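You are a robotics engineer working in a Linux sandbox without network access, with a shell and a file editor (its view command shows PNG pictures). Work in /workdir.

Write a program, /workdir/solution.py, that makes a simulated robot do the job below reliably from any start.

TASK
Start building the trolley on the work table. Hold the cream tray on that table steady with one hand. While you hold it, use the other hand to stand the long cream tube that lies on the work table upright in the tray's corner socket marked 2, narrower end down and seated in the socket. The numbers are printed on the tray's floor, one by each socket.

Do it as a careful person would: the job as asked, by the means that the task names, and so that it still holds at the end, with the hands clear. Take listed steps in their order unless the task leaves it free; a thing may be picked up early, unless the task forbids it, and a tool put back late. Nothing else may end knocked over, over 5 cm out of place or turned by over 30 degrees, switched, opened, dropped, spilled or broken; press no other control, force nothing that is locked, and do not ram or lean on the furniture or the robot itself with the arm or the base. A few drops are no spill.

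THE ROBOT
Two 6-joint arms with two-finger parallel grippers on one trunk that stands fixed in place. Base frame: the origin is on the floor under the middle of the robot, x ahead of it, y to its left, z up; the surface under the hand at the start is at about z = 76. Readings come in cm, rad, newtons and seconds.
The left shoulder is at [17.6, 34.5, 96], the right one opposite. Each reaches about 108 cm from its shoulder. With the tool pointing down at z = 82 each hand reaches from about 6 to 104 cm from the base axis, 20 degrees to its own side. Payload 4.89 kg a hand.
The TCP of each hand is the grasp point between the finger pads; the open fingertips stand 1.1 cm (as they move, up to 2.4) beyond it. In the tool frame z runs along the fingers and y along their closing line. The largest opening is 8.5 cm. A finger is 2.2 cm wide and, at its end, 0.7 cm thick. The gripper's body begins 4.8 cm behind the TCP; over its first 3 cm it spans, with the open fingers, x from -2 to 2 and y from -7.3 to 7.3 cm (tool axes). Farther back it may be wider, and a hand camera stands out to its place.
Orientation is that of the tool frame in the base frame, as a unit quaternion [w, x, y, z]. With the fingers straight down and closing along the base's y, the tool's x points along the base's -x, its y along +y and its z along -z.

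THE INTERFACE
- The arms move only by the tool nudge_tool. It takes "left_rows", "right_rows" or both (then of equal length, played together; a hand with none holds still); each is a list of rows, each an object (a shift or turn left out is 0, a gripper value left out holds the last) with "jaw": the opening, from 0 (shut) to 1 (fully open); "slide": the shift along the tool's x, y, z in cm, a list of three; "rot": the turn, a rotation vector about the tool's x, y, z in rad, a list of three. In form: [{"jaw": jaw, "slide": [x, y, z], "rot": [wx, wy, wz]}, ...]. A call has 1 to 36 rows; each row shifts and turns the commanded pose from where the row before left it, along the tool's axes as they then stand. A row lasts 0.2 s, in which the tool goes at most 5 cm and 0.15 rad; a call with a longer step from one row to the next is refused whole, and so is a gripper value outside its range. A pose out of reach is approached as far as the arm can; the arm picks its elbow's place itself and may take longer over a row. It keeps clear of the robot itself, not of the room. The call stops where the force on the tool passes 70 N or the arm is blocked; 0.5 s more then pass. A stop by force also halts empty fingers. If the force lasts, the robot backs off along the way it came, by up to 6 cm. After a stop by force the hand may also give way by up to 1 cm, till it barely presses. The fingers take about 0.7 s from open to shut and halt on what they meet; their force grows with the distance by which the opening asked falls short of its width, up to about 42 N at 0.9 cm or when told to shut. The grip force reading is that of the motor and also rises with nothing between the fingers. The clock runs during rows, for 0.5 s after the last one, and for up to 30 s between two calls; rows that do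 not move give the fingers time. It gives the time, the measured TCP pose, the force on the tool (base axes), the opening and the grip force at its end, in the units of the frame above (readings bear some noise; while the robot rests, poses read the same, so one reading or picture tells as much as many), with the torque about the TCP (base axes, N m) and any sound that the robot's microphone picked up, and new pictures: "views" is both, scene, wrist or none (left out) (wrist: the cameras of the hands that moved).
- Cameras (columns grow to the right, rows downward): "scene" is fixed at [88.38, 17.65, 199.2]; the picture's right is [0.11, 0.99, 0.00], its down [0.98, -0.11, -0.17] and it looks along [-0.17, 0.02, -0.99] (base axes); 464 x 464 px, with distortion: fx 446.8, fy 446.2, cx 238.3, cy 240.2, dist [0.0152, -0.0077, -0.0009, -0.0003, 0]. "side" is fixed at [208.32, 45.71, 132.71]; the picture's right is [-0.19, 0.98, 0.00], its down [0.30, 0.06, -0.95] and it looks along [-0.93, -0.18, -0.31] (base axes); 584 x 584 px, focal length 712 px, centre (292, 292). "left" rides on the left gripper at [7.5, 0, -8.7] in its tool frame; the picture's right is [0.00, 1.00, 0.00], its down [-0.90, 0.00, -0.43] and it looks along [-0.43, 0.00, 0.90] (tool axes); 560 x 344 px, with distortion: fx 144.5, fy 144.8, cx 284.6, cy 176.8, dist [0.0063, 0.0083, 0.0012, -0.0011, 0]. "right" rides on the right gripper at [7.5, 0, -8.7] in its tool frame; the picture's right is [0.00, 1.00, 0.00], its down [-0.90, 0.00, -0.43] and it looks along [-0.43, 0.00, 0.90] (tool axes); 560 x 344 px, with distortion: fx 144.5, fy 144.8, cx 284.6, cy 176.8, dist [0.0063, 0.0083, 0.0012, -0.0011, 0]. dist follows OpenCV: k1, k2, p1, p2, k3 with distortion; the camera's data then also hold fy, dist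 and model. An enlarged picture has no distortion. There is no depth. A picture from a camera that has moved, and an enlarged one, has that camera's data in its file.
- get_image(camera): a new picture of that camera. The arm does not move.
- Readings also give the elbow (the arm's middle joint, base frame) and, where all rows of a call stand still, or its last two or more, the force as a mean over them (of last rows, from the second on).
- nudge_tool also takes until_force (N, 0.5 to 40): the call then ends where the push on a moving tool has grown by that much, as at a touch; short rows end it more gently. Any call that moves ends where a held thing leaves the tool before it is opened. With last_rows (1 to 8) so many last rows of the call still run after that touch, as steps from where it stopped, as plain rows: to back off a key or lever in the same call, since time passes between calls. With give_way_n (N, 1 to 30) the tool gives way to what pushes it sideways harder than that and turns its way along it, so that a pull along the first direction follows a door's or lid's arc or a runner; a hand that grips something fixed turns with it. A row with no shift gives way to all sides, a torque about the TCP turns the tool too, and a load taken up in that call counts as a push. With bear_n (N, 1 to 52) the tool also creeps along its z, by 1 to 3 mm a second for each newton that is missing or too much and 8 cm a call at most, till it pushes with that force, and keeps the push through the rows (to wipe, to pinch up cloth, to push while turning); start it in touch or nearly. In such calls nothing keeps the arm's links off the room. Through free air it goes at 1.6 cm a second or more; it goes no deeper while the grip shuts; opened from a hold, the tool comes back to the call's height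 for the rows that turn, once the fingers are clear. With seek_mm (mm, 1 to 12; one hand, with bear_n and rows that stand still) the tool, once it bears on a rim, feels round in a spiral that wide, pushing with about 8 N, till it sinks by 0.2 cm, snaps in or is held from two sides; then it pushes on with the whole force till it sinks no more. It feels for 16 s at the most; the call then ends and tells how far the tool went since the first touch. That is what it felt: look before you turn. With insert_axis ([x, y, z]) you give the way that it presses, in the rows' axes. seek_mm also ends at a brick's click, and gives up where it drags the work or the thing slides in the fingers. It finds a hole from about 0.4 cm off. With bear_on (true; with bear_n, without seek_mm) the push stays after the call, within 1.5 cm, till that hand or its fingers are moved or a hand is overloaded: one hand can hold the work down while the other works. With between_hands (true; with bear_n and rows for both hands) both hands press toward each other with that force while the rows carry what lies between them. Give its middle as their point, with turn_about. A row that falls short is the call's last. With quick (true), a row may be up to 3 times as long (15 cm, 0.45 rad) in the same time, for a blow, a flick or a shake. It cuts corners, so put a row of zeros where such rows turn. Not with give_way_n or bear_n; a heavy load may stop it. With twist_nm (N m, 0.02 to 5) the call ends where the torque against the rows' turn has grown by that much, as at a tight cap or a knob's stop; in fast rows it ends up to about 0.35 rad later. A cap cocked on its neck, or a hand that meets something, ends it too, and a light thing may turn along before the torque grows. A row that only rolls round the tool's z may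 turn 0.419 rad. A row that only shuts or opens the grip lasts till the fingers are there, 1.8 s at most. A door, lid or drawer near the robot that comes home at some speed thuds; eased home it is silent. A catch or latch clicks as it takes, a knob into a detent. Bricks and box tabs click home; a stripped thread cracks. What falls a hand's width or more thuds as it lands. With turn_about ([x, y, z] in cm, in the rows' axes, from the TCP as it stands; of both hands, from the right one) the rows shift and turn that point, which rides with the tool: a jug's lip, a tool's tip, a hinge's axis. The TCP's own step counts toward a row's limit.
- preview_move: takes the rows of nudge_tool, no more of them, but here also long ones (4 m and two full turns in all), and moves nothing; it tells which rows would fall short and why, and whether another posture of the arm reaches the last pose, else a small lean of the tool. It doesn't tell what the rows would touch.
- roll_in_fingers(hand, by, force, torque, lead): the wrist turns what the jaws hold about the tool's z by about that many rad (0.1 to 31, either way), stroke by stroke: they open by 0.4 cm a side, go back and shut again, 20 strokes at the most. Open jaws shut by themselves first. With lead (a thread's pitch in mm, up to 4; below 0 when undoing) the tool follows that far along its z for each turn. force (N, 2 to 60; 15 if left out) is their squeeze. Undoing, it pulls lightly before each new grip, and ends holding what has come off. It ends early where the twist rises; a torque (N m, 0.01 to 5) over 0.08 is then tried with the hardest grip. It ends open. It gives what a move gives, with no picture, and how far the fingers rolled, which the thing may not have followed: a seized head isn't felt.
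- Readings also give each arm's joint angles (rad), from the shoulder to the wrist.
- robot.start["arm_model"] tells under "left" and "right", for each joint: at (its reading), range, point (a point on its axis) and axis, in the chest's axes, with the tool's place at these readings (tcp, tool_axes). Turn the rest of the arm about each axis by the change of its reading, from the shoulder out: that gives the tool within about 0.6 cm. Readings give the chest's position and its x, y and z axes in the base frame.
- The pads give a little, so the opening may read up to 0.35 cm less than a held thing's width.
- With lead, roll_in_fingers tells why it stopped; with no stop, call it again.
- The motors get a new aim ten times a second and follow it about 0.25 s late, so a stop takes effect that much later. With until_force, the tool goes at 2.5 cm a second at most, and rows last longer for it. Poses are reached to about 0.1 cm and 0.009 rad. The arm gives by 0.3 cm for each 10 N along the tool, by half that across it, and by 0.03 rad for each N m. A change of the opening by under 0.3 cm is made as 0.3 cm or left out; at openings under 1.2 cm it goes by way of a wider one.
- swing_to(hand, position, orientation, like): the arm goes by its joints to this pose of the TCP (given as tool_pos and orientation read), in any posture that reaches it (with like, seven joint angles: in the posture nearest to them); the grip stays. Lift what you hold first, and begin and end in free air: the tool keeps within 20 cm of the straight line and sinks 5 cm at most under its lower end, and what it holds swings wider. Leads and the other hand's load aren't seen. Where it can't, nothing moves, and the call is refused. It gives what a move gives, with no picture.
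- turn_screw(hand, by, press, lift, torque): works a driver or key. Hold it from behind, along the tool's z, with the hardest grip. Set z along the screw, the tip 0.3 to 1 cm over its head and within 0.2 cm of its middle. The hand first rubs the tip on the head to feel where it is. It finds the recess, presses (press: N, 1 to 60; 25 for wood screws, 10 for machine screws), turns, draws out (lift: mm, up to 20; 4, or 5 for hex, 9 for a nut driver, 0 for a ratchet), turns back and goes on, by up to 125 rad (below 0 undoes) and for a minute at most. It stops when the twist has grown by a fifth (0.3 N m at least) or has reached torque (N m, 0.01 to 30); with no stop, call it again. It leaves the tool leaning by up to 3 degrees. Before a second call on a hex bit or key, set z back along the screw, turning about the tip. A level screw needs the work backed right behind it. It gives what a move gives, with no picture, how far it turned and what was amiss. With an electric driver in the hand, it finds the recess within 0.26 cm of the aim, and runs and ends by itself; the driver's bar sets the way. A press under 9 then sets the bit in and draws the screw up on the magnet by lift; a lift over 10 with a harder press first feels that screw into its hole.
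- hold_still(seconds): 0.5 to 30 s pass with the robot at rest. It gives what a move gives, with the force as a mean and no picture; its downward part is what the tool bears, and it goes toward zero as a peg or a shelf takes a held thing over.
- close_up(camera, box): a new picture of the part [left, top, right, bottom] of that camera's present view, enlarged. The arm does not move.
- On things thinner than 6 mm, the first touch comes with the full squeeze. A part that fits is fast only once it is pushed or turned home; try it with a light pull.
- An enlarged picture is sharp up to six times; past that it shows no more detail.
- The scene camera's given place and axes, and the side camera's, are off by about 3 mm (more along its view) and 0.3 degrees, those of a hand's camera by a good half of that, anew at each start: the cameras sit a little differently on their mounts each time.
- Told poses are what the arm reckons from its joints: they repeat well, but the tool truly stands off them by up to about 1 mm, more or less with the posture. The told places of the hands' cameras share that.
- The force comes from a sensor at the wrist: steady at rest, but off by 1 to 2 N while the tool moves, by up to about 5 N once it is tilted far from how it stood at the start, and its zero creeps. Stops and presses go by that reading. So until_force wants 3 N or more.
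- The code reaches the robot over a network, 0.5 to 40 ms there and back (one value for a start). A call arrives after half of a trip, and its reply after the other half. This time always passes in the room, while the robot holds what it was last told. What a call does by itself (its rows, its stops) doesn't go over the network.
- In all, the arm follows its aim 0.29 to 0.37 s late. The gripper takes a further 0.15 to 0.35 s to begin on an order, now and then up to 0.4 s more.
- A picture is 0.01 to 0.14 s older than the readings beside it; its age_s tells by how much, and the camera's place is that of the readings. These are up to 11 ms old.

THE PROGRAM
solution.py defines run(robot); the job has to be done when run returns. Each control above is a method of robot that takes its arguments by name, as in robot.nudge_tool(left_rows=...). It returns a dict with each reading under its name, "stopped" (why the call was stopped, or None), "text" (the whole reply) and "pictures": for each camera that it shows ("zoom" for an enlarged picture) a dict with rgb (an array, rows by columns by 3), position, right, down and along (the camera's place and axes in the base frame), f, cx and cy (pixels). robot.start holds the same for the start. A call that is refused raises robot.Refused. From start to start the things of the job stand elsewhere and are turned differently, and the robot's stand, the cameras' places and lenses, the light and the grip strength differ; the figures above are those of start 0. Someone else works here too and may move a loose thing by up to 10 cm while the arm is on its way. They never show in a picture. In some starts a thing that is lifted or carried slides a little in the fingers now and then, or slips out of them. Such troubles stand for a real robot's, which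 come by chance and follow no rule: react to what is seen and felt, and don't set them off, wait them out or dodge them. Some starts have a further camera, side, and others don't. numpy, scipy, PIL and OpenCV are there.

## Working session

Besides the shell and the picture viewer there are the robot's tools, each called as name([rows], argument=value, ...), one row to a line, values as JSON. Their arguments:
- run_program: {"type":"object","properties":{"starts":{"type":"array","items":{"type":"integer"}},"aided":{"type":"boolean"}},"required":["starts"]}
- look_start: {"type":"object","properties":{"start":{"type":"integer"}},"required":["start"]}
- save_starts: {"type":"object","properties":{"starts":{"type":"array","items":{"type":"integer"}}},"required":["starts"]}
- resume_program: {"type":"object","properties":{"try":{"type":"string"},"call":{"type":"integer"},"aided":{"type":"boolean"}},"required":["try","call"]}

Start 0 reads:
t: 0.0
left_tool_pos: [37.23, 65.3, 104.36]
left_orientation: [0.0, 0.0, 1.0, 0.0]
left_wrist_force: [0.0, 0.0, 0.0]
left_torque: [0.0, 0.0, 0.0]
left_grip_width: 8.51
left_gripper_force: 0.1
left_joint angles: [-0.991, -0.279, 0.0, 2.063, 1.784, 1.571, -0.991]
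left_elbow: [0.19, 31.8, 136.78]
right_tool_pos: [54.41, -13.42, 108.43]
right_orientation: [0.0, 0.0, 1.0, 0.001]
right_wrist_force: [0.0, 0.0, 0.0]
right_torque: [0.0, 0.0, 0.0]
right_grip_width: 8.51
right_gripper_force: 0.0
right_joint angles: [0.293, 0.136, 0.0, 1.574, 1.712, 1.571, 0.293]
right_elbow: [11.3, -39.71, 138.11]
chest position: [0.01, 0.01, 96.0]
chest axes: [[1.0, -0.0002, 0.0], [0.0002, 1.0, 0.0], [0.0, 0.0, 1.0]]
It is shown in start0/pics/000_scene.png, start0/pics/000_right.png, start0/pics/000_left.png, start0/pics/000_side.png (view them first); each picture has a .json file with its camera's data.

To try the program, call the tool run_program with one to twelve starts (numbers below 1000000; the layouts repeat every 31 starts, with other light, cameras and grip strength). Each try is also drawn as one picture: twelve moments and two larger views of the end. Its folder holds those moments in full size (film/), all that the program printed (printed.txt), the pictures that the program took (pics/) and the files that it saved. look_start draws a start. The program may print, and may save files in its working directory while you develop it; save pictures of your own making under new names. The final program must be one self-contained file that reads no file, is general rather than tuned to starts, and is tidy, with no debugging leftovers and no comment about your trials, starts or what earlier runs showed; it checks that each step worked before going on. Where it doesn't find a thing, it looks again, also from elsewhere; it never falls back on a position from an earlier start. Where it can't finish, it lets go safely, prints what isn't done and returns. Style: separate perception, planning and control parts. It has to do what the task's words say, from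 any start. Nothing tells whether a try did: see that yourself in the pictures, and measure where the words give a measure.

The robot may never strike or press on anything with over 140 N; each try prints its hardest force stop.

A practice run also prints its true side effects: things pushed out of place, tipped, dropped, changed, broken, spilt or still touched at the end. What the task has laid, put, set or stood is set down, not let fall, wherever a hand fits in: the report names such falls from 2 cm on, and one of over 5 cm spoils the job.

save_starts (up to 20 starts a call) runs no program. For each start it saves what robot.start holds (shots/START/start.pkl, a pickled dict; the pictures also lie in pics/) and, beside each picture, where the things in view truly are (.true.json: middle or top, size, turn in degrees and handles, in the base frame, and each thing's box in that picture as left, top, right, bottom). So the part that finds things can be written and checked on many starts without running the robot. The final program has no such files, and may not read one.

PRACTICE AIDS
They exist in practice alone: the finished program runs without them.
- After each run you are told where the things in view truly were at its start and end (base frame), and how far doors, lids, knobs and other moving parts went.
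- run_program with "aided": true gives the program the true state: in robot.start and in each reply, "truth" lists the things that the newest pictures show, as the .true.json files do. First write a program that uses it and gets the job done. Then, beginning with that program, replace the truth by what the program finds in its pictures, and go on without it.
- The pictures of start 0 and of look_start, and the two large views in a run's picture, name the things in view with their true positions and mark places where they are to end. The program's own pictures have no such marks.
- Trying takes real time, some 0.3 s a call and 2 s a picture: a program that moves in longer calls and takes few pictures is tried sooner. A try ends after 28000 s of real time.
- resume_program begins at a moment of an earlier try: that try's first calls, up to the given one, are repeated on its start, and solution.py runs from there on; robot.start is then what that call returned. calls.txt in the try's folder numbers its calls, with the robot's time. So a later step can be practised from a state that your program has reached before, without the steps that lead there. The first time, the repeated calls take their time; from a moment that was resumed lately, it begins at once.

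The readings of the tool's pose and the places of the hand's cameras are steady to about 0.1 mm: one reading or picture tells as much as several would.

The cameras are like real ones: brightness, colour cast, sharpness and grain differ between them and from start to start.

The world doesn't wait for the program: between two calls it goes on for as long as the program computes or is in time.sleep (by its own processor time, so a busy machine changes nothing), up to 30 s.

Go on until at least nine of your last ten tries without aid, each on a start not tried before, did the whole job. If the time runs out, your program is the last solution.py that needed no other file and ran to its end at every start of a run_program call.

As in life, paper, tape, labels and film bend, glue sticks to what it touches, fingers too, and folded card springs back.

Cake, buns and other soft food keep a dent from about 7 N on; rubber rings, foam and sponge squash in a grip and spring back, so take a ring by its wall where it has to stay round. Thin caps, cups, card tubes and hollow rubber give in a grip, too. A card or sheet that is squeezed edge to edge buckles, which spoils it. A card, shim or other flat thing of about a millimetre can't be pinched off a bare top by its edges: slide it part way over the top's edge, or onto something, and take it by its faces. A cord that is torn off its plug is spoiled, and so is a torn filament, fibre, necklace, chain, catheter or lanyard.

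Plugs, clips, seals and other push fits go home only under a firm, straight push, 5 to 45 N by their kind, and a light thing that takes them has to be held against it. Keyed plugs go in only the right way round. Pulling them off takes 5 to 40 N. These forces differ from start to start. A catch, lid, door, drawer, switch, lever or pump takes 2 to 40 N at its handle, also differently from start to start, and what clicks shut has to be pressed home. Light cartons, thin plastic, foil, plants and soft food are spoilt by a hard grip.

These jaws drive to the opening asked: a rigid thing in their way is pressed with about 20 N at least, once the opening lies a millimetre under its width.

```bash
cd /workdir; ls -laR . | head -60; for f in start0/pics/*.json; do echo $f; cat $f; echo; done; nproc; free -g; python3 -c "import numpy, scipy, cv2, PIL; print(numpy.__version__, scipy.__version__, cv2.__version__, PIL.__version__)"; python3 --version
```

```text
.:
total 16
drwxr-xr-x  4 agent agent 4096 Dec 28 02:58 .
drwxr-xr-x 22 root  root  4096 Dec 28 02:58 ..
drwxr-xr-x  2 agent agent 4096 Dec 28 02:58 pics
drwxr-xr-x  3 agent agent 4096 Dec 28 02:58 start0

./pics:
total 8
drwxr-xr-x 2 agent agent 4096 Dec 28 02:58 .
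drwxr-xr-x 4 agent agent 4096 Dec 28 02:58 ..

./start0:
total 12
drwxr-xr-x 3 agent agent 4096 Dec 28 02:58 .
drwxr-xr-x 4 agent agent 4096 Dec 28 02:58 ..
drwxr-xr-x 2 agent agent 4096 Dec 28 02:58 pics

./start0/pics:
total 1228
drwxr-xr-x 2 agent agent   4096 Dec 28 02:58 .
drwxr-xr-x 3 agent agent   4096 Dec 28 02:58 ..
-rw-r--r-- 1 agent agent    273 Jan  1  1970 000_left.json
-rw-r--r-- 1 agent agent 286012 Jan  1  1970 000_left.png
-rw-r--r-- 1 agent agent    274 Jan  1  1970 000_right.json
-rw-r--r-- 1 agent agent 249100 Jan  1  1970 000_right.png
-rw-r--r-- 1 agent agent    271 Jan  1  1970 000_scene.json
-rw-r--r-- 1 agent agent 225221 Jan  1  1970 000_scene.png
-rw-r--r-- 1 agent agent    193 Jan  1  1970 000_side.json
-rw-r--r-- 1 agent agent 470259 Jan  1  1970 000_side.png
start0/pics/000_left.json
{"position": [29.73, 65.22, 113.12], "right": [0.0006, 1.0, -0.0008], "down": [0.9035, -0.0001, 0.4286], "along": [0.4286, -0.0009, -0.9035], "f": 144.5, "cx": 284.6, "cy": 176.8, "fy": 144.8, "dist": [0.0063, 0.0083, 0.0012, -0.0011, 0], "model": "radial", "age_s": 0.128}
start0/pics/000_right.json
{"position": [46.84, -13.42, 117.18], "right": [0.0016, 1.0, -0.0002], "down": [0.9032, -0.0014, 0.4292], "along": [0.4292, -0.0009, -0.9032], "f": 144.5, "cx": 284.6, "cy": 176.8, "fy": 144.8, "dist": [0.0063, 0.0083, 0.0012, -0.0011, 0], "model": "radial", "age_s": 0.121}
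start0/pics/000_scene.json
{"position": [88.38, 17.65, 199.2], "right": [0.1076, 0.9942, 0.0], "down": [0.98, -0.106, -0.1684], "along": [-0.1674, 0.0181, -0.9857], "f": 446.8, "cx": 238.3, "cy": 240.2, "fy": 446.2, "dist": [0.0152, -0.0077, -0.0009, -0.0003, 0], "model": "radial", "age_s": 0.126}
start0/pics/000_side.json
{"position": [208.32, 45.71, 132.71], "right": [-0.19, 0.9818, 0.0], "down": [0.305, 0.059, -0.9505], "along": [-0.9332, -0.1806, -0.3107], "f": 712.2, "cx": 292.0, "cy": 292.0, "age_s": 0.107}
2
               total        used        free      shared  buff/cache   available
Mem:               3           0           3           0           0           3
Swap:              0           0           0
2.3.5 1.16.1 4.12.0 12.3.0
Python 3.13.15
```

View /workdir/start0/pics/000_scene.png

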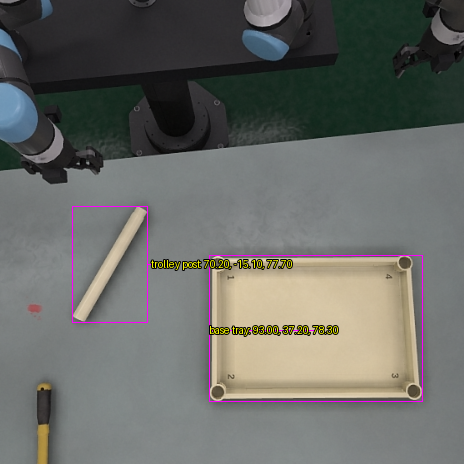

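View /workdir/start0/pics/000_right.png

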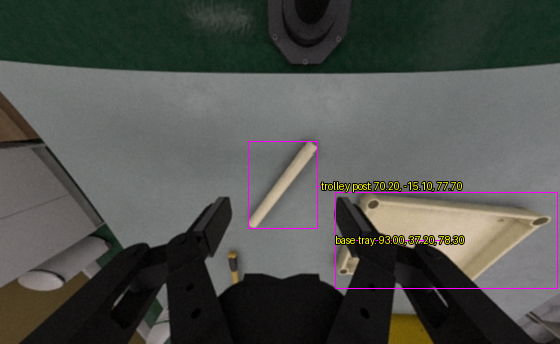

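View /workdir/start0/pics/000_left.png

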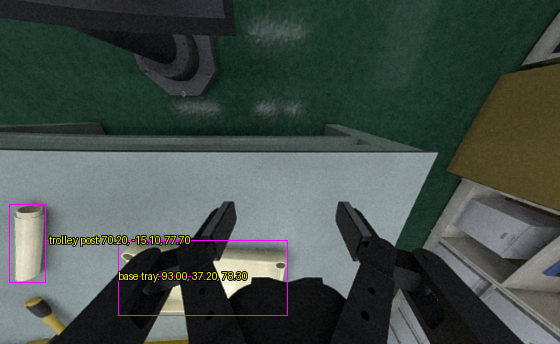

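View /workdir/start0/pics/000_side.png

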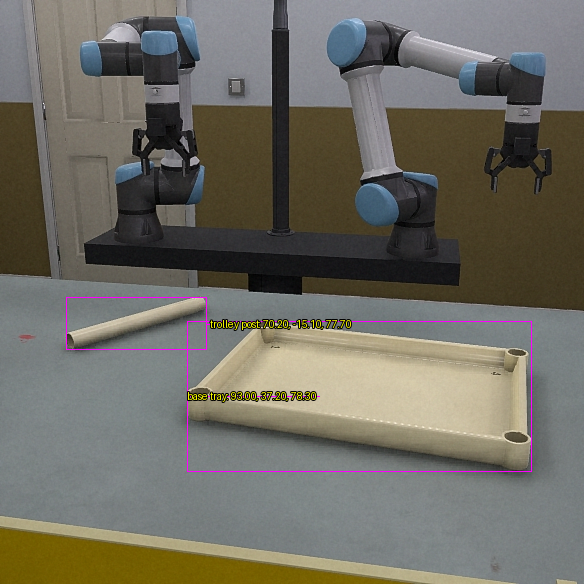

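save_starts(starts=[0,1,2,3,4,5,6,7,8,9,10,11,12,13,14,15,16,17,18,19])

```text
shots/0: start.pkl, pics/000_scene.true.json, pics/000_right.true.json, pics/000_left.true.json, pics/000_side.true.json
shots/1: start.pkl, pics/000_scene.true.json, pics/000_right.true.json, pics/000_left.true.json, pics/000_side.true.json
shots/2: start.pkl, pics/000_scene.true.json, pics/000_right.true.json, pics/000_left.true.json, pics/000_side.true.json
shots/3: start.pkl, pics/000_scene.true.json, pics/000_right.true.json, pics/000_left.true.json, pics/000_side.true.json
shots/4: start.pkl, pics/000_scene.true.json, pics/000_right.true.json, pics/000_left.true.json, pics/000_side.true.json
shots/5: start.pkl, pics/000_scene.true.json, pics/000_right.true.json, pics/000_left.true.json, pics/000_side.true.json
shots/6: start.pkl, pics/000_scene.true.json, pics/000_right.true.json, pics/000_left.true.json, pics/000_side.true.json
shots/7: start.pkl, pics/000_scene.true.json, pics/000_right.true.json, pics/000_left.true.json, pics/000_side.true.json
shots/8: start.pkl, pics/000_scene.true.json, pics/000_right.true.json, pics/000_left.true.json, pics/000_side.true.json
shots/9: start.pkl, pics/000_scene.true.json, pics/000_right.true.json, pics/000_left.true.json, pics/000_side.true.json
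shots/10: start.pkl, pics/000_scene.true.json, pics/000_right.true.json, pics/000_left.true.json, pics/000_side.true.json
shots/11: start.pkl, pics/000_scene.true.json, pics/000_right.true.json, pics/000_left.true.json, pics/000_side.true.json
shots/12: start.pkl, pics/000_scene.true.json, pics/000_right.true.json, pics/000_left.true.json, pics/000_side.true.json
shots/13: start.pkl, pics/000_scene.true.json, pics/000_right.true.json, pics/000_left.true.json, pics/000_side.true.json
shots/14: start.pkl, pics/000_scene.true.json, pics/000_right.true.json, pics/000_left.true.json, pics/000_side.true.json
shots/15: start.pkl, pics/000_scene.true.json, pics/000_right.true.json, pics/000_left.true.json, pics/000_side.true.json
shots/16: start.pkl, pics/000_scene.true.json, pics/000_right.true.json, pics/000_left.true.json, pics/000_side.true.json
shots/17: start.pkl, pics/000_scene.true.json, pics/000_right.true.json, pics/000_left.true.json, pics/000_side.true.json
shots/18: start.pkl, pics/000_scene.true.json, pics/000_right.true.json, pics/000_left.true.json, pics/000_side.true.json
shots/19: start.pkl, pics/000_scene.true.json, pics/000_right.true.json, pics/000_left.true.json, pics/000_side.true.json
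```

```bash
cd /workdir; ls -R shots/0; for f in shots/0/pics/*.true.json; do echo $f; cat $f; echo; done; python3 -c "
import pickle
d=pickle.load(open('shots/0/start.pkl','rb'))
for k,v in d.items():
    if k=='pictures':
        for c,p in v.items(): print(c,{a:(b.shape if a=='rgb' else b) for a,b in p.items()})
    else: print(k,':',v)
"
```

```text
shots/0:
pics
start.pkl

shots/0/pics:
000_left.json
000_left.png
000_left.true.json
000_right.json
000_right.png
000_right.true.json
000_scene.json
000_scene.png
000_scene.true.json
000_side.json
000_side.png
000_side.true.json
shots/0/pics/000_left.true.json
{"time_s": 0.0, "things": [{"name": "base tray", "centre": [93.0, 37.2, 78.3], "size": [37.2, 54.2, 4.5], "yaw": -6.0, "tilt": 0, "foot_top_z": [76.0, 80.5], "box": [118, 240, 287, 315]}, {"name": "trolley post", "centre": [70.2, -15.1, 77.7], "size": [3.5, 3.5, 34.0], "yaw": -124.0, "tilt": 90, "foot_top_z": [75.7, 79.7], "box": [9, 204, 45, 282]}, {"name": "base tray socket number 2", "top": [106.8, 10.6, 78.5], "size": [3.4, 3.4], "yaw": -6.0}]}
shots/0/pics/000_right.true.json
{"time_s": 0.0, "things": [{"name": "base tray", "centre": [93.0, 37.2, 78.3], "size": [37.2, 54.2, 4.5], "yaw": -6.0, "tilt": 0, "foot_top_z": [76.0, 80.5], "box": [335, 192, 557, 288]}, {"name": "trolley post", "centre": [70.2, -15.1, 77.7], "size": [3.5, 3.5, 34.0], "yaw": -124.0, "tilt": 90, "foot_top_z": [75.7, 79.7], "box": [248, 141, 317, 228]}, {"name": "base tray socket number 2", "top": [106.8, 10.6, 78.5], "size": [3.4, 3.4], "yaw": -6.0}]}
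shots/0/pics/000_scene.true.json
{"time_s": 0.0, "things": [{"name": "base tray", "centre": [93.0, 37.2, 78.3], "size": [37.2, 54.2, 4.5], "yaw": -6.0, "tilt": 0, "foot_top_z": [76.0, 80.5], "box": [209, 255, 422, 401]}, {"name": "trolley post", "centre": [70.2, -15.1, 77.7], "size": [3.5, 3.5, 34.0], "yaw": -124.0, "tilt": 90, "foot_top_z": [75.7, 79.7], "box": [72, 206, 147, 322]}, {"name": "base tray socket number 2", "top": [106.8, 10.6, 78.5], "size": [3.4, 3.4], "yaw": -6.0}]}
shots/0/pics/000_side.true.json
{"time_s": 0.0, "things": [{"name": "base tray", "centre": [93.0, 37.2, 78.3], "size": [37.2, 54.2, 4.5], "yaw": -6.0, "tilt": 0, "foot_top_z": [76.0, 80.5], "box": [187, 321, 531, 471]}, {"name": "trolley post", "centre": [70.2, -15.1, 77.7], "size": [3.5, 3.5, 34.0], "yaw": -124.0, "tilt": 90, "foot_top_z": [75.7, 79.7], "box": [66, 297, 206, 349]}, {"name": "base tray socket number 2", "top": [106.8, 10.6, 78.5], "size": [3.4, 3.4], "yaw": -6.0}]}
stopped : None
text : t: 0.0
left_tool_pos: [37.23, 65.3, 104.36]
left_orientation: [0.0, 0.0, 1.0, 0.0]
left_wrist_force: [0.0, 0.0, 0.0]
left_torque: [0.0, 0.0, 0.0]
left_grip_width: 8.51
left_gripper_force: 0.1
left_joint angles: [-0.991, -0.279, 0.0, 2.063, 1.784, 1.571, -0.991]
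left_elbow: [0.19, 31.8, 136.78]
right_tool_pos: [54.41, -13.42, 108.43]
right_orientation: [0.0, 0.0, 1.0, 0.001]
right_wrist_force: [0.0, 0.0, 0.0]
right_torque: [0.0, 0.0, 0.0]
right_grip_width: 8.51
right_gripper_force: 0.0
right_joint angles: [0.293, 0.136, 0.0, 1.574, 1.712, 1.571, 0.293]
right_elbow: [11.3, -39.71, 138.11]
chest position: [0.01, 0.01, 96.0]
chest axes: [[1.0, -0.0002, 0.0], [0.0002, 1.0, 0.0], [0.0, 0.0, 1.0]]
t : 0.0
left_tool_pos : [37.23, 65.3, 104.36]
left_orientation : [0.0, 0.0, 1.0, 0.0]
left_wrist_force : [0.0, 0.0, 0.0]
left_torque : [0.0, 0.0, 0.0]
left_grip_width : 8.51
left_gripper_force : 0.1
left_joint angles : [-0.991, -0.279, 0.0, 2.063, 1.784, 1.571, -0.991]
left_elbow : [0.19, 31.8, 136.78]
right_tool_pos : [54.41, -13.42, 108.43]
right_orientation : [0.0, 0.0, 1.0, 0.001]
right_wrist_force : [0.0, 0.0, 0.0]
right_torque : [0.0, 0.0, 0.0]
right_grip_width : 8.51
right_gripper_force : 0.0
right_joint angles : [0.293, 0.136, 0.0, 1.574, 1.712, 1.571, 0.293]
right_elbow : [11.3, -39.71, 138.11]
chest position : [0.01, 0.01, 96.0]
chest axes : [[1.0, -0.0002, 0.0], [0.0002, 1.0, 0.0], [0.0, 0.0, 1.0]]
scene {'position': array([ 88.38,  17.65, 199.2 ]), 'right': array([0.1076, 0.9942, 0.    ]), 'down': array([ 0.98  , -0.106 , -0.1684]), 'along': array([-0.1674,  0.0181, -0.9857]), 'f': 446.8, 'cx': 238.3, 'cy': 240.2, 'fy': 446.2, 'dist': array([ 0.0152, -0.0077, -0.0009, -0.0003,  0.    ]), 'model': 'radial', 'age_s': 0.126, 'rgb': (464, 464, 3)}
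right {'position': array([ 46.84, -13.42, 117.18]), 'right': array([ 1.6e-03,  1.0e+00, -2.0e-04]), 'down': array([ 0.9032, -0.0014,  0.4292]), 'along': array([ 4.292e-01, -9.000e-04, -9.032e-01]), 'f': 144.5, 'cx': 284.6, 'cy': 176.8, 'fy': 144.8, 'dist': array([ 0.0063,  0.0083,  0.0012, -0.0011,  0.    ]), 'model': 'radial', 'age_s': 0.121, 'rgb': (344, 560, 3)}
left {'position': array([ 29.73,  65.22, 113.12]), 'right': array([ 6.e-04,  1.e+00, -8.e-04]), 'down': array([ 9.035e-01, -1.000e-04,  4.286e-01]), 'along': array([ 4.286e-01, -9.000e-04, -9.035e-01]), 'f': 144.5, 'cx': 284.6, 'cy': 176.8, 'fy': 144.8, 'dist': array([ 0.0063,  0.0083,  0.0012, -0.0011,  0.    ]), 'model': 'radial', 'age_s': 0.128, 'rgb': (344, 560, 3)}
side {'position': array([208.32,  45.71, 132.71]), 'right': array([-0.19  ,  0.9818,  0.    ]), 'down': array([ 0.305 ,  0.059 , -0.9505]), 'along': array([-0.9332, -0.1806, -0.3107]), 'f': 712.2, 'cx': 292.0, 'cy': 292.0, 'age_s': 0.107, 'rgb': (584, 584, 3)}
arm_model : {'left': {'at': [-0.99222, -0.27978, 0.0, 2.06368, 1.78425, 1.57097, -0.99152], 'range': [[-2.96706, 2.96706], [-1.65806, 1.95477], [0.0, 0.0], [0.03491, 2.86234], [-1.15192, 4.76475], [-2.96706, 2.96706], [-3.05433, 3.05433]], 'point': [[6.0, 42.0, 0.0], [17.55, 34.45, 0.0], [17.55, 34.45, 0.0], [0.17, 31.79, 40.85], [21.12, 63.87, 32.56], [31.75, 56.93, 32.56], [37.22, 65.3, 22.56]], 'axis': [[0.0, 0.0, -1.0], [-0.8372, 0.5469, 0.0], [0.0, 0.0, 0.0], [-0.8372, 0.5469, 0.0], [0.8372, -0.5469, 0.0], [0.5469, 0.8372, 0.0003], [0.0, -0.0003, 1.0]], 'slides': [False, False, False, False, False, False, False], 'tcp': [37.22, 65.31, 8.35], 'tool_axes': [[-1.0, -0.0006, 0.0], [-0.0006, 1.0, 0.0003], [0.0, 0.0003, -1.0]]}, 'right': {'at': [0.29252, 0.13614, 0.0, 1.57481, 1.71182, 1.5701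, 0.29304], 'range': [[-2.96706, 2.96706], [-1.65806, 1.95477], [0.0, 0.0], [0.03491, 2.86234], [-1.15192, 4.76475], [-2.96706, 2.96706], [-3.05433, 3.05433]], 'point': [[6.0, -42.0, 0.0], [2.02, -28.79, 0.0], [2.02, -28.79, 0.0], [11.32, -39.67, 42.11], [48.49, -28.48, 36.63], [44.83, -16.32, 36.63], [54.41, -13.42, 26.64]], 'axis': [[0.0, 0.0, 1.0], [-0.2883, 0.9575, 0.0], [0.0, 0.0, 0.0], [-0.2883, 0.9575, 0.0], [0.2883, -0.9575, 0.0], [-0.9575, -0.2883, -0.001], [0.0007, 0.0009, -1.0]], 'slides': [False, False, False, False, False, False, False], 'tcp': [54.42, -13.41, 12.44], 'tool_axes': [[-1.0, 0.0005, -0.0007], [0.0005, 1.0, 0.0009], [0.0007, 0.0009, -1.0]]}}
```

save_starts(starts=[20,21,22,23,24,25,26,27,28,29,30,31,32,33,34,35,36,37,38,39])

```text
shots/20: start.pkl, pics/000_scene.true.json, pics/000_right.true.json, pics/000_left.true.json, pics/000_side.true.json
shots/21: start.pkl, pics/000_scene.true.json, pics/000_right.true.json, pics/000_left.true.json, pics/000_side.true.json
shots/22: start.pkl, pics/000_scene.true.json, pics/000_right.true.json, pics/000_left.true.json, pics/000_side.true.json
shots/23: start.pkl, pics/000_scene.true.json, pics/000_right.true.json, pics/000_left.true.json, pics/000_side.true.json
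shots/24: start.pkl, pics/000_scene.true.json, pics/000_right.true.json, pics/000_left.true.json, pics/000_side.true.json
shots/25: start.pkl, pics/000_scene.true.json, pics/000_right.true.json, pics/000_left.true.json, pics/000_side.true.json
shots/26: start.pkl, pics/000_scene.true.json, pics/000_right.true.json, pics/000_left.true.json, pics/000_side.true.json
shots/27: start.pkl, pics/000_scene.true.json, pics/000_right.true.json, pics/000_left.true.json, pics/000_side.true.json
shots/28: start.pkl, pics/000_scene.true.json, pics/000_right.true.json, pics/000_left.true.json, pics/000_side.true.json
shots/29: start.pkl, pics/000_scene.true.json, pics/000_right.true.json, pics/000_left.true.json, pics/000_side.true.json
shots/30: start.pkl, pics/000_scene.true.json, pics/000_right.true.json, pics/000_left.true.json, pics/000_side.true.json
shots/31: start.pkl, pics/000_scene.true.json, pics/000_right.true.json, pics/000_left.true.json, pics/000_side.true.json
shots/32: start.pkl, pics/000_scene.true.json, pics/000_right.true.json, pics/000_left.true.json, pics/000_side.true.json
shots/33: start.pkl, pics/000_scene.true.json, pics/000_right.true.json, pics/000_left.true.json, pics/000_side.true.json
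shots/34: start.pkl, pics/000_scene.true.json, pics/000_right.true.json, pics/000_left.true.json, pics/000_side.true.json
shots/35: start.pkl, pics/000_scene.true.json, pics/000_right.true.json, pics/000_left.true.json, pics/000_side.true.json
shots/36: start.pkl, pics/000_scene.true.json, pics/000_right.true.json, pics/000_left.true.json, pics/000_side.true.json
shots/37: start.pkl, pics/000_scene.true.json, pics/000_right.true.json, pics/000_left.true.json, pics/000_side.true.json
shots/38: start.pkl, pics/000_scene.true.json, pics/000_right.true.json, pics/000_left.true.json, pics/000_side.true.json
shots/39: start.pkl, pics/000_scene.true.json, pics/000_right.true.json, pics/000_left.true.json, pics/000_side.true.json
```

```bash
cd /workdir; mkdir -p dev out; cat > dev/common.py <<'E'
import pickle, json, glob, os, numpy as np, cv2
def load(s): return pickle.load(open(f'/workdir/shots/{s}/start.pkl','rb'))
def truth(s):
    out={}
    for f in sorted(glob.glob(f'/workdir/shots/{s}/pics/*.true.json')):
        for t in json.load(open(f))['things']: out.setdefault(t['name'],t)
    return out
def starts(): return sorted(int(os.path.basename(p)) for p in glob.glob('/workdir/shots/*'))
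def save(name,rgb): cv2.imwrite(f'/workdir/out/{name}.png',rgb[...,::-1])
def grid(ims,n):
    h=max(i.shape[0] for i in ims); w=max(i.shape[1] for i in ims)
    m=(len(ims)+n-1)//n
    o=np.zeros((m*h,n*w,3),np.uint8)
    for k,i in enumerate(ims): o[k//n*h:k//n*h+i.shape[0],k%n*w:k%n*w+i.shape[1]]=i
    return o
E
cd dev; python3 -c "
from common import *
ims=[]
for s in starts():
    d=load(s); t=truth(s)
    print(s,list(d['pictures']),d['pictures']['scene']['position'],d['pictures']['scene']['rgb'].shape,d['pictures']['scene']['f'],d['left_tool_pos'],d['right_tool_pos'],d['chest position'])
    for k,v in t.items(): print('    ',k,{a:b for a,b in v.items() if a not in('name','box')})
    im=d['pictures']['scene']['rgb'].copy(); cv2.putText(im,str(s),(5,25),0,0.9,(255,0,0),2); ims.append(im)
for k in range(0,len(ims),12): save(f'scenes{k//12}',grid(ims[k:k+12],4))
"
```

```text
0 ['scene', 'right', 'left', 'side'] [ 88.38  17.65 199.2 ] (464, 464, 3) 446.8 [37.23, 65.3, 104.36] [54.41, -13.42, 108.43] [0.01, 0.01, 96.0]
     base tray {'centre': [93.0, 37.2, 78.3], 'size': [37.2, 54.2, 4.5], 'yaw': -6.0, 'tilt': 0, 'foot_top_z': [76.0, 80.5]}
     trolley post {'centre': [70.2, -15.1, 77.7], 'size': [3.5, 3.5, 34.0], 'yaw': -124.0, 'tilt': 90, 'foot_top_z': [75.7, 79.7]}
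     base tray socket number 2 {'top': [106.8, 10.6, 78.5], 'size': [3.4, 3.4], 'yaw': -6.0}
1 ['scene', 'right', 'left', 'side'] [104.98  31.55 190.25] (464, 464, 3) 421.0 [65.47, 40.33, 99.93] [67.36, -23.76, 102.71] [-0.0, 0.0, 96.02]
     base tray {'centre': [80.2, 36.0, 78.3], 'size': [37.2, 54.2, 4.5], 'yaw': 20.0, 'tilt': 0, 'foot_top_z': [76.0, 80.5]}
     trolley post {'centre': [75.2, -15.1, 77.7], 'size': [3.5, 3.5, 34.0], 'yaw': -124.0, 'tilt': 90, 'foot_top_z': [75.7, 79.7]}
     base tray socket number 2 {'top': [104.4, 18.3, 78.5], 'size': [3.4, 3.4], 'yaw': 20.0}
2 ['scene', 'right', 'left', 'side'] [ 88.16  20.63 193.03] (464, 464, 3) 361.8 [50.86, 37.68, 109.31] [60.3, -5.66, 103.31] [-0.01, -0.0, 96.01]
     base tray {'centre': [79.3, 32.5, 78.3], 'size': [37.2, 54.2, 4.5], 'yaw': 163.0, 'tilt': 0, 'foot_top_z': [76.0, 80.5]}
     trolley post {'centre': [80.2, -20.1, 77.7], 'size': [3.5, 3.5, 34.0], 'yaw': -124.0, 'tilt': 90, 'foot_top_z': [75.7, 79.7]}
     base tray socket number 2 {'top': [70.7, 61.2, 78.5], 'size': [3.4, 3.4], 'yaw': 163.0}
3 ['scene', 'right', 'left', 'side'] [ 96.82  25.3  189.39] (464, 464, 3) 356.2 [47.47, 43.96, 106.55] [56.03, 2.31, 99.91] [-0.01, 0.0, 96.0]
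     base tray {'centre': [87.2, 34.8, 78.3], 'size': [37.2, 54.2, 4.5], 'yaw': 159.0, 'tilt': 0, 'foot_top_z': [76.0, 80.5]}
     trolley post {'centre': [75.2, -10.1, 77.7], 'size': [3.5, 3.5, 34.0], 'yaw': -124.0, 'tilt': 90, 'foot_top_z': [75.7, 79.7]}
     base tray socket number 2 {'top': [80.7, 64.0, 78.5], 'size': [3.4, 3.4], 'yaw': 159.0}
4 ['scene', 'right', 'left', 'side'] [ 95.91  14.1  197.29] (464, 464, 3) 453.5 [53.48, 39.3, 108.04] [54.81, -12.05, 107.08] [-0.01, -0.01, 95.99]
     base tray {'centre': [79.9, 42.0, 78.3], 'size': [37.2, 54.2, 4.5], 'yaw': 50.0, 'tilt': 0, 'foot_top_z': [76.0, 80.5]}
     trolley post {'centre': [70.2, -15.1, 77.7], 'size': [3.5, 3.5, 34.0], 'yaw': -124.0, 'tilt': 90, 'foot_top_z': [75.7, 79.7]}
     base tray socket number 2 {'top': [109.6, 38.3, 78.5], 'size': [3.4, 3.4], 'yaw': 50.0}
5 ['scene', 'right', 'left', 'side'] [ 37.17  -3.12 181.48] (464, 464, 3) 392.9 [71.54, 24.49, 99.59] [68.97, -35.0, 101.94] [-0.02, 0.01, 96.0]
     base tray {'centre': [75.4, 25.1, 78.3], 'size': [37.2, 54.2, 4.5], 'yaw': -2.0, 'tilt': 0, 'foot_top_z': [76.0, 80.5]}
     trolley post {'centre': [60.2, -20.1, 77.7], 'size': [3.5, 3.5, 34.0], 'yaw': -124.0, 'tilt': 90, 'foot_top_z': [75.7, 79.7]}
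     base tray socket number 2 {'top': [91.2, -0.4, 78.5], 'size': [3.4, 3.4], 'yaw': -2.0}
6 ['scene', 'right', 'left', 'side'] [ 91.68  -3.96 193.  ] (464, 464, 3) 430.5 [51.92, 36.83, 109.14] [55.14, -10.22, 102.92] [-0.02, -0.01, 96.0]
     base tray {'centre': [79.3, 36.5, 78.3], 'size': [37.2, 54.2, 4.5], 'yaw': 41.0, 'tilt': 0, 'foot_top_z': [76.0, 80.5]}
     trolley post {'centre': [75.2, -15.1, 77.7], 'size': [3.5, 3.5, 34.0], 'yaw': -124.0, 'tilt': 90, 'foot_top_z': [75.7, 79.7]}
     base tray socket number 2 {'top': [108.2, 28.6, 78.5], 'size': [3.4, 3.4], 'yaw': 41.0}
7 ['scene', 'right', 'left', 'side'] [ 86.9   62.16 188.32] (464, 464, 3) 411.9 [52.86, 39.06, 110.13] [47.4, 0.97, 110.57] [-0.01, -0.02, 96.01]
     base tray {'centre': [92.9, 43.5, 78.3], 'size': [37.2, 54.2, 4.5], 'yaw': -129.0, 'tilt': 0, 'foot_top_z': [76.0, 80.5]}
     trolley post {'centre': [75.2, -10.1, 77.7], 'size': [3.5, 3.5, 34.0], 'yaw': -124.0, 'tilt': 90, 'foot_top_z': [75.7, 79.7]}
     base tray socket number 2 {'top': [63.1, 46.4, 78.5], 'size': [3.4, 3.4], 'yaw': -129.0}
8 ['scene', 'right', 'left', 'side'] [102.86  30.54 194.37] (464, 464, 3) 393.2 [54.74, 55.05, 101.29] [64.18, -7.7, 99.86] [-0.01, 0.01, 96.01]
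     base tray {'centre': [80.5, 39.8, 78.3], 'size': [37.2, 54.2, 4.5], 'yaw': 122.0, 'tilt': 0, 'foot_top_z': [76.0, 80.5]}
     trolley post {'centre': [80.2, -15.1, 77.7], 'size': [3.5, 3.5, 34.0], 'yaw': -124.0, 'tilt': 90, 'foot_top_z': [75.7, 79.7]}
     base tray socket number 2 {'top': [92.8, 67.1, 78.5], 'size': [3.4, 3.4], 'yaw': 122.0}
9 ['scene', 'right', 'left', 'side'] [9.0170e+01 1.4000e-01 1.9088e+02] (464, 464, 3) 369.0 [53.43, 33.69, 104.75] [57.89, -23.99, 100.92] [-0.01, 0.0, 95.97]
     base tray {'centre': [102.5, 20.8, 78.3], 'size': [37.2, 54.2, 4.5], 'yaw': -113.0, 'tilt': 0, 'foot_top_z': [76.0, 80.5]}
     trolley post {'centre': [75.2, -20.1, 77.7], 'size': [3.5, 3.5, 34.0], 'yaw': -124.0, 'tilt': 90, 'foot_top_z': [75.7, 79.7]}
     base tray socket number 2 {'top': [73.0, 15.5, 78.5], 'size': [3.4, 3.4], 'yaw': -113.0}
10 ['scene', 'right', 'left', 'side'] [ 66.97  31.31 187.92] (464, 464, 3) 440.2 [69.95, 32.34, 100.03] [60.51, -21.43, 99.72] [-0.0, -0.01, 95.99]
     base tray {'centre': [66.7, 20.5, 78.3], 'size': [37.2, 54.2, 4.5], 'yaw': 74.0, 'tilt': 0, 'foot_top_z': [76.0, 80.5]}
     trolley post {'centre': [50.2, -30.1, 77.7], 'size': [3.5, 3.5, 34.0], 'yaw': -124.0, 'tilt': 90, 'foot_top_z': [75.7, 79.7]}
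     base tray socket number 2 {'top': [95.3, 29.3, 78.5], 'size': [3.4, 3.4], 'yaw': 74.0}
11 ['scene', 'right', 'left', 'side'] [ 98.58  14.2  197.73] (464, 464, 3) 371.4 [55.07, 37.17, 108.22] [60.84, -12.94, 103.22] [0.01, 0.01, 95.99]
     base tray {'centre': [90.3, 41.1, 78.3], 'size': [37.2, 54.2, 4.5], 'yaw': -47.0, 'tilt': 0, 'foot_top_z': [76.0, 80.5]}
     trolley post {'centre': [75.2, -15.1, 77.7], 'size': [3.5, 3.5, 34.0], 'yaw': -124.0, 'tilt': 90, 'foot_top_z': [75.7, 79.7]}
     base tray socket number 2 {'top': [83.5, 11.9, 78.5], 'size': [3.4, 3.4], 'yaw': -47.0}
12 ['scene', 'right', 'left', 'side'] [109.35  18.25 187.31] (464, 464, 3) 457.9 [69.57, 33.81, 101.32] [54.44, -13.3, 110.56] [0.01, 0.01, 95.99]
     base tray {'centre': [75.8, 35.6, 78.3], 'size': [37.2, 54.2, 4.5], 'yaw': -65.0, 'tilt': 0, 'foot_top_z': [76.0, 80.5]}
     trolley post {'centre': [75.2, -15.1, 77.7], 'size': [3.5, 3.5, 34.0], 'yaw': -124.0, 'tilt': 90, 'foot_top_z': [75.7, 79.7]}
     base tray socket number 2 {'top': [59.9, 10.2, 78.5], 'size': [3.4, 3.4], 'yaw': -65.0}
13 ['scene', 'right', 'left', 'side'] [112.12  34.37 215.88] (464, 464, 3) 551.0 [57.87, 56.09, 107.22] [56.05, -0.56, 103.16] [-0.02, 0.0, 95.98]
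     base tray {'centre': [74.5, 30.5, 78.3], 'size': [37.2, 54.2, 4.5], 'yaw': -159.0, 'tilt': 0, 'foot_top_z': [76.0, 80.5]}
     trolley post {'centre': [70.2, -15.1, 77.7], 'size': [3.5, 3.5, 34.0], 'yaw': -124.0, 'tilt': 90, 'foot_top_z': [75.7, 79.7]}
     base tray socket number 2 {'top': [50.3, 48.1, 78.5], 'size': [3.4, 3.4], 'yaw': -159.0}
14 ['scene', 'right', 'left', 'side'] [ 40.3   17.62 187.47] (464, 464, 3) 308.6 [57.57, 34.87, 104.83] [65.53, -26.81, 99.95] [0.01, -0.01, 95.99]
     base tray {'centre': [65.9, 18.8, 78.3], 'size': [37.2, 54.2, 4.5], 'yaw': 76.0, 'tilt': 0, 'foot_top_z': [76.0, 80.5]}
     trolley post {'centre': [50.2, -30.1, 77.7], 'size': [3.5, 3.5, 34.0], 'yaw': -124.0, 'tilt': 90, 'foot_top_z': [75.7, 79.7]}
     base tray socket number 2 {'top': [94.1, 28.8, 78.5], 'size': [3.4, 3.4], 'yaw': 76.0}
15 ['scene', 'right', 'left', 'side'] [6.9480e+01 1.7000e-01 1.8903e+02] (464, 464, 3) 353.5 [71.01, 32.24, 99.79] [54.07, -14.75, 103.67] [0.02, 0.02, 96.0]
     base tray {'centre': [63.5, 16.4, 78.3], 'size': [37.2, 54.2, 4.5], 'yaw': 100.0, 'tilt': 0, 'foot_top_z': [76.0, 80.5]}
     trolley post {'centre': [50.2, -30.1, 77.7], 'size': [3.5, 3.5, 34.0], 'yaw': -124.0, 'tilt': 90, 'foot_top_z': [75.7, 79.7]}
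     base tray socket number 2 {'top': [85.3, 37.0, 78.5], 'size': [3.4, 3.4], 'yaw': 100.0}
16 ['scene', 'right', 'left', 'side'] [ 29.64  29.6  183.59] (464, 464, 3) 410.1 [55.76, 22.18, 99.56] [59.39, -17.68, 103.0] [-0.01, -0.0, 95.99]
     base tray {'centre': [72.5, 27.2, 78.3], 'size': [37.2, 54.2, 4.5], 'yaw': 14.0, 'tilt': 0, 'foot_top_z': [76.0, 80.5]}
     trolley post {'centre': [50.2, -20.1, 77.7], 'size': [3.5, 3.5, 34.0], 'yaw': -124.0, 'tilt': 90, 'foot_top_z': [75.7, 79.7]}
     base tray socket number 2 {'top': [94.7, 7.1, 78.5], 'size': [3.4, 3.4], 'yaw': 14.0}
17 ['scene', 'right', 'left', 'side'] [ 99.04  20.75 195.16] (464, 464, 3) 417.0 [57.74, 40.14, 105.41] [55.13, -9.97, 101.99] [-0.01, -0.01, 96.01]
     base tray {'centre': [78.5, 46.1, 78.3], 'size': [37.2, 54.2, 4.5], 'yaw': 33.0, 'tilt': 0, 'foot_top_z': [76.0, 80.5]}
     trolley post {'centre': [75.2, -10.1, 77.7], 'size': [3.5, 3.5, 34.0], 'yaw': -124.0, 'tilt': 90, 'foot_top_z': [75.7, 79.7]}
     base tray socket number 2 {'top': [105.9, 34.0, 78.5], 'size': [3.4, 3.4], 'yaw': 33.0}
18 ['scene', 'right', 'left', 'side'] [109.26   4.03 186.17] (464, 464, 3) 370.2 [60.86, 41.61, 104.93] [54.42, -13.74, 103.82] [0.01, 0.0, 95.99]
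     base tray {'centre': [84.2, 24.4, 78.3], 'size': [37.2, 54.2, 4.5], 'yaw': 100.0, 'tilt': 0, 'foot_top_z': [76.0, 80.5]}
     trolley post {'centre': [80.2, -20.1, 77.7], 'size': [3.5, 3.5, 34.0], 'yaw': -124.0, 'tilt': 90, 'foot_top_z': [75.7, 79.7]}
     base tray socket number 2 {'top': [105.9, 45.1, 78.5], 'size': [3.4, 3.4], 'yaw': 100.0}
19 ['scene', 'right', 'left', 'side'] [112.5   43.93 189.  ] (464, 464, 3) 424.5 [49.88, 47.36, 106.44] [55.99, -1.8, 106.14] [0.01, 0.01, 95.98]
     base tray {'centre': [94.5, 38.7, 78.3], 'size': [37.2, 54.2, 4.5], 'yaw': 153.0, 'tilt': 0, 'foot_top_z': [76.0, 80.5]}
     trolley post {'centre': [80.2, -15.1, 77.7], 'size': [3.5, 3.5, 34.0], 'yaw': -124.0, 'tilt': 90, 'foot_top_z': [75.7, 79.7]}
     base tray socket number 2 {'top': [91.0, 68.4, 78.5], 'size': [3.4, 3.4], 'yaw': 153.0}
20 ['scene', 'right', 'left', 'side'] [ 74.88  12.44 194.58] (464, 464, 3) 416.6 [51.51, 22.15, 108.88] [58.52, -19.97, 100.49] [-0.0, 0.01, 96.02]
     base tray {'centre': [87.9, 31.5, 78.3], 'size': [37.2, 54.2, 4.5], 'yaw': -40.0, 'tilt': 0, 'foot_top_z': [76.0, 80.5]}
     trolley post {'centre': [80.2, -15.1, 77.7], 'size': [3.5, 3.5, 34.0], 'yaw': -124.0, 'tilt': 90, 'foot_top_z': [75.7, 79.7]}
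     base tray socket number 2 {'top': [84.6, 1.7, 78.5], 'size': [3.4, 3.4], 'yaw': -40.0}
21 ['scene', 'right', 'left', 'side'] [ 80.99  24.17 219.16] (464, 464, 3) 558.9 [71.16, 27.46, 101.66] [61.95, -32.1, 104.46] [0.0, 0.01, 96.01]
     base tray {'centre': [73.8, 10.7, 78.3], 'size': [37.2, 54.2, 4.5], 'yaw': 77.0, 'tilt': 0, 'foot_top_z': [76.0, 80.5]}
     trolley post {'centre': [50.2, -30.1, 77.7], 'size': [3.5, 3.5, 34.0], 'yaw': -124.0, 'tilt': 90, 'foot_top_z': [75.7, 79.7]}
     base tray socket number 2 {'top': [101.9, 21.0, 78.5], 'size': [3.4, 3.4], 'yaw': 77.0}
22 ['scene', 'right', 'left', 'side'] [109.86  27.79 191.98] (464, 464, 3) 399.7 [56.4, 57.68, 105.12] [61.23, -0.8, 100.02] [0.01, -0.0, 95.99]
     base tray {'centre': [87.6, 34.6, 78.3], 'size': [37.2, 54.2, 4.5], 'yaw': 145.0, 'tilt': 0, 'foot_top_z': [76.0, 80.5]}
     trolley post {'centre': [75.2, -15.1, 77.7], 'size': [3.5, 3.5, 34.0], 'yaw': -124.0, 'tilt': 90, 'foot_top_z': [75.7, 79.7]}
     base tray socket number 2 {'top': [88.4, 64.5, 78.5], 'size': [3.4, 3.4], 'yaw': 145.0}
23 ['scene', 'right', 'left', 'side'] [ 99.71   8.11 183.86] (464, 464, 3) 473.6 [66.1, 25.88, 105.64] [61.61, -18.28, 100.47] [0.01, -0.01, 95.99]
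     base tray {'centre': [84.4, 26.1, 78.3], 'size': [37.2, 54.2, 4.5], 'yaw': 3.0, 'tilt': 0, 'foot_top_z': [76.0, 80.5]}
     trolley post {'centre': [75.2, -20.1, 77.7], 'size': [3.5, 3.5, 34.0], 'yaw': -124.0, 'tilt': 90, 'foot_top_z': [75.7, 79.7]}
     base tray socket number 2 {'top': [102.0, 1.9, 78.5], 'size': [3.4, 3.4], 'yaw': 3.0}
24 ['scene', 'right', 'left', 'side'] [ 84.81  29.62 190.09] (464, 464, 3) 433.1 [68.88, 39.41, 106.79] [52.05, -20.76, 104.95] [0.0, -0.0, 96.0]
     base tray {'centre': [84.3, 30.2, 78.3], 'size': [37.2, 54.2, 4.5], 'yaw': 18.0, 'tilt': 0, 'foot_top_z': [76.0, 80.5]}
     trolley post {'centre': [75.2, -15.1, 77.7], 'size': [3.5, 3.5, 34.0], 'yaw': -124.0, 'tilt': 90, 'foot_top_z': [75.7, 79.7]}
     base tray socket number 2 {'top': [107.8, 11.6, 78.5], 'size': [3.4, 3.4], 'yaw': 18.0}
25 ['scene', 'right', 'left', 'side'] [ 69.29  -0.42 193.62] (464, 464, 3) 402.4 [64.19, 48.59, 103.25] [53.77, -15.84, 107.08] [-0.0, 0.01, 96.01]
     base tray {'centre': [69.3, 21.5, 78.3], 'size': [37.2, 54.2, 4.5], 'yaw': 111.0, 'tilt': 0, 'foot_top_z': [76.0, 80.5]}
     trolley post {'centre': [50.2, -30.1, 77.7], 'size': [3.5, 3.5, 34.0], 'yaw': -124.0, 'tilt': 90, 'foot_top_z': [75.7, 79.7]}
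     base tray socket number 2 {'top': [86.7, 45.9, 78.5], 'size': [3.4, 3.4], 'yaw': 111.0}
26 ['scene', 'right', 'left', 'side'] [ 86.69   9.84 186.29] (464, 464, 3) 364.1 [53.89, 29.59, 102.52] [52.88, -18.65, 102.7] [0.0, 0.0, 96.0]
     base tray {'centre': [83.3, 32.8, 78.3], 'size': [37.2, 54.2, 4.5], 'yaw': -77.0, 'tilt': 0, 'foot_top_z': [76.0, 80.5]}
     trolley post {'centre': [70.2, -10.1, 77.7], 'size': [3.5, 3.5, 34.0], 'yaw': -124.0, 'tilt': 90, 'foot_top_z': [75.7, 79.7]}
     base tray socket number 2 {'top': [62.6, 11.1, 78.5], 'size': [3.4, 3.4], 'yaw': -77.0}
27 ['scene', 'right', 'left', 'side'] [ 97.75   3.23 186.43] (464, 464, 3) 363.6 [57.15, 50.75, 105.2] [55.91, -4.01, 101.1] [-0.0, -0.0, 95.99]
     base tray {'centre': [89.9, 30.2, 78.3], 'size': [37.2, 54.2, 4.5], 'yaw': -155.0, 'tilt': 0, 'foot_top_z': [76.0, 80.5]}
     trolley post {'centre': [80.2, -15.1, 77.7], 'size': [3.5, 3.5, 34.0], 'yaw': -124.0, 'tilt': 90, 'foot_top_z': [75.7, 79.7]}
     base tray socket number 2 {'top': [64.4, 46.0, 78.5], 'size': [3.4, 3.4], 'yaw': -155.0}
28 ['scene', 'right', 'left', 'side'] [111.01  17.02 190.88] (464, 464, 3) 484.2 [58.5, 34.55, 102.45] [51.95, -21.0, 104.95] [0.01, -0.01, 96.0]
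     base tray {'centre': [90.1, 29.5, 78.3], 'size': [37.2, 54.2, 4.5], 'yaw': -53.0, 'tilt': 0, 'foot_top_z': [76.0, 80.5]}
     trolley post {'centre': [75.2, -15.1, 77.7], 'size': [3.5, 3.5, 34.0], 'yaw': -124.0, 'tilt': 90, 'foot_top_z': [75.7, 79.7]}
     base tray socket number 2 {'top': [79.9, 1.3, 78.5], 'size': [3.4, 3.4], 'yaw': -53.0}
29 ['scene', 'right', 'left', 'side'] [ 53.14   4.46 188.19] (464, 464, 3) 354.6 [56.33, 20.12, 102.99] [62.88, -23.11, 108.57] [-0.01, -0.01, 96.0]
     base tray {'centre': [75.2, 5.1, 78.3], 'size': [37.2, 54.2, 4.5], 'yaw': 89.0, 'tilt': 0, 'foot_top_z': [76.0, 80.5]}
     trolley post {'centre': [50.2, -30.1, 77.7], 'size': [3.5, 3.5, 34.0], 'yaw': -124.0, 'tilt': 90, 'foot_top_z': [75.7, 79.7]}
     base tray socket number 2 {'top': [100.6, 21.0, 78.5], 'size': [3.4, 3.4], 'yaw': 89.0}
30 ['scene', 'right', 'left', 'side'] [106.86   0.49 191.25] (464, 464, 3) 358.6 [51.52, 32.26, 104.78] [55.16, -10.32, 109.87] [0.02, -0.01, 96.0]
     base tray {'centre': [84.8, 27.1, 78.3], 'size': [37.2, 54.2, 4.5], 'yaw': 135.0, 'tilt': 0, 'foot_top_z': [76.0, 80.5]}
     trolley post {'centre': [75.2, -20.1, 77.7], 'size': [3.5, 3.5, 34.0], 'yaw': -124.0, 'tilt': 90, 'foot_top_z': [75.7, 79.7]}
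     base tray socket number 2 {'top': [90.7, 56.5, 78.5], 'size': [3.4, 3.4], 'yaw': 135.0}
31 ['scene', 'right', 'left', 'side'] [ 93.86  37.45 188.74] (464, 464, 3) 450.4 [63.22, 40.19, 110.07] [59.54, -14.44, 99.98] [0.01, 0.02, 96.01]
     base tray {'centre': [93.0, 37.2, 78.3], 'size': [37.2, 54.2, 4.5], 'yaw': -6.0, 'tilt': 0, 'foot_top_z': [76.0, 80.5]}
     trolley post {'centre': [70.2, -15.1, 77.7], 'size': [3.5, 3.5, 34.0], 'yaw': -124.0, 'tilt': 90, 'foot_top_z': [75.7, 79.7]}
     base tray socket number 2 {'top': [106.8, 10.6, 78.5], 'size': [3.4, 3.4], 'yaw': -6.0}
32 ['scene', 'right', 'left', 'side'] [ 68.05  16.07 193.98] (464, 464, 3) 380.3 [59.14, 33.58, 101.11] [59.3, -15.13, 107.91] [-0.0, 0.0, 96.02]
     base tray {'centre': [80.2, 36.0, 78.3], 'size': [37.2, 54.2, 4.5], 'yaw': 20.0, 'tilt': 0, 'foot_top_z': [76.0, 80.5]}
     trolley post {'centre': [75.2, -15.1, 77.7], 'size': [3.5, 3.5, 34.0], 'yaw': -124.0, 'tilt': 90, 'foot_top_z': [75.7, 79.7]}
     base tray socket number 2 {'top': [104.4, 18.3, 78.5], 'size': [3.4, 3.4], 'yaw': 20.0}
33 ['scene', 'right', 'left', 'side'] [ 84.07  20.06 193.48] (464, 464, 3) 360.4 [51.1, 36.93, 100.17] [56.08, -0.7, 103.76] [-0.02, -0.01, 95.99]
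     base tray {'centre': [79.3, 32.5, 78.3], 'size': [37.2, 54.2, 4.5], 'yaw': 163.0, 'tilt': 0, 'foot_top_z': [76.0, 80.5]}
     trolley post {'centre': [80.2, -20.1, 77.7], 'size': [3.5, 3.5, 34.0], 'yaw': -124.0, 'tilt': 90, 'foot_top_z': [75.7, 79.7]}
     base tray socket number 2 {'top': [70.7, 61.2, 78.5], 'size': [3.4, 3.4], 'yaw': 163.0}
34 ['scene', 'right', 'left', 'side'] [ 98.64   3.93 187.85] (464, 464, 3) 348.5 [49.16, 54.29, 103.91] [55.44, -8.39, 100.05] [0.0, -0.01, 96.01]
     base tray {'centre': [87.2, 34.8, 78.3], 'size': [37.2, 54.2, 4.5], 'yaw': 159.0, 'tilt': 0, 'foot_top_z': [76.0, 80.5]}
     trolley post {'centre': [75.2, -10.1, 77.7], 'size': [3.5, 3.5, 34.0], 'yaw': -124.0, 'tilt': 90, 'foot_top_z': [75.7, 79.7]}
     base tray socket number 2 {'top': [80.7, 64.0, 78.5], 'size': [3.4, 3.4], 'yaw': 159.0}
35 ['scene', 'right', 'left', 'side'] [125.35  19.02 225.73] (464, 464, 3) 587.7 [45.54, 40.81, 102.39] [55.66, -6.59, 105.23] [-0.02, 0.01, 95.99]
     base tray {'centre': [79.9, 42.0, 78.3], 'size': [37.2, 54.2, 4.5], 'yaw': 50.0, 'tilt': 0, 'foot_top_z': [76.0, 80.5]}
     trolley post {'centre': [70.2, -15.1, 77.7], 'size': [3.5, 3.5, 34.0], 'yaw': -124.0, 'tilt': 90, 'foot_top_z': [75.7, 79.7]}
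     base tray socket number 2 {'top': [109.6, 38.3, 78.5], 'size': [3.4, 3.4], 'yaw': 50.0}
36 ['scene', 'right', 'left', 'side'] [ 89.87  -2.41 180.95] (464, 464, 3) 392.2 [53.16, 17.76, 109.26] [62.05, -31.01, 109.94] [-0.0, 0.01, 96.01]
     base tray {'centre': [75.4, 25.1, 78.3], 'size': [37.2, 54.2, 4.5], 'yaw': -2.0, 'tilt': 0, 'foot_top_z': [76.0, 80.5]}
     trolley post {'centre': [60.2, -20.1, 77.7], 'size': [3.5, 3.5, 34.0], 'yaw': -124.0, 'tilt': 90, 'foot_top_z': [75.7, 79.7]}
     base tray socket number 2 {'top': [91.2, -0.4, 78.5], 'size': [3.4, 3.4], 'yaw': -2.0}
37 ['scene', 'right', 'left', 'side'] [ 98.46  11.93 194.53] (464, 464, 3) 415.9 [60.01, 38.61, 105.28] [54.88, -11.3, 109.7] [0.01, -0.01, 95.98]
     base tray {'centre': [79.3, 36.5, 78.3], 'size': [37.2, 54.2, 4.5], 'yaw': 41.0, 'tilt': 0, 'foot_top_z': [76.0, 80.5]}
     trolley post {'centre': [75.2, -15.1, 77.7], 'size': [3.5, 3.5, 34.0], 'yaw': -124.0, 'tilt': 90, 'foot_top_z': [75.7, 79.7]}
     base tray socket number 2 {'top': [108.2, 28.6, 78.5], 'size': [3.4, 3.4], 'yaw': 41.0}
38 ['scene', 'right', 'left', 'side'] [ 80.01 -11.64 187.09] (464, 464, 3) 431.0 [47.46, 35.73, 103.91] [56.02, -1.8, 103.88] [-0.01, 0.0, 96.0]
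     base tray {'centre': [92.9, 43.5, 78.3], 'size': [37.2, 54.2, 4.5], 'yaw': -129.0, 'tilt': 0, 'foot_top_z': [76.0, 80.5]}
     trolley post {'centre': [75.2, -10.1, 77.7], 'size': [3.5, 3.5, 34.0], 'yaw': -124.0, 'tilt': 90, 'foot_top_z': [75.7, 79.7]}
     base tray socket number 2 {'top': [63.1, 46.5, 78.5], 'size': [3.4, 3.4], 'yaw': -129.0}
39 ['scene', 'right', 'left', 'side'] [102.57  13.94 194.51] (464, 464, 3) 347.9 [47.21, 49.95, 106.39] [55.7, -6.47, 100.62] [-0.01, 0.0, 96.02]
     base tray {'centre': [80.5, 39.8, 78.3], 'size': [37.2, 54.2, 4.5], 'yaw': 122.0, 'tilt': 0, 'foot_top_z': [76.0, 80.5]}
     trolley post {'centre': [80.2, -15.1, 77.7], 'size': [3.5, 3.5, 34.0], 'yaw': -124.0, 'tilt': 90, 'foot_top_z': [75.7, 79.7]}
     base tray socket number 2 {'top': [92.8, 67.1, 78.5], 'size': [3.4, 3.4], 'yaw': 122.0}
```

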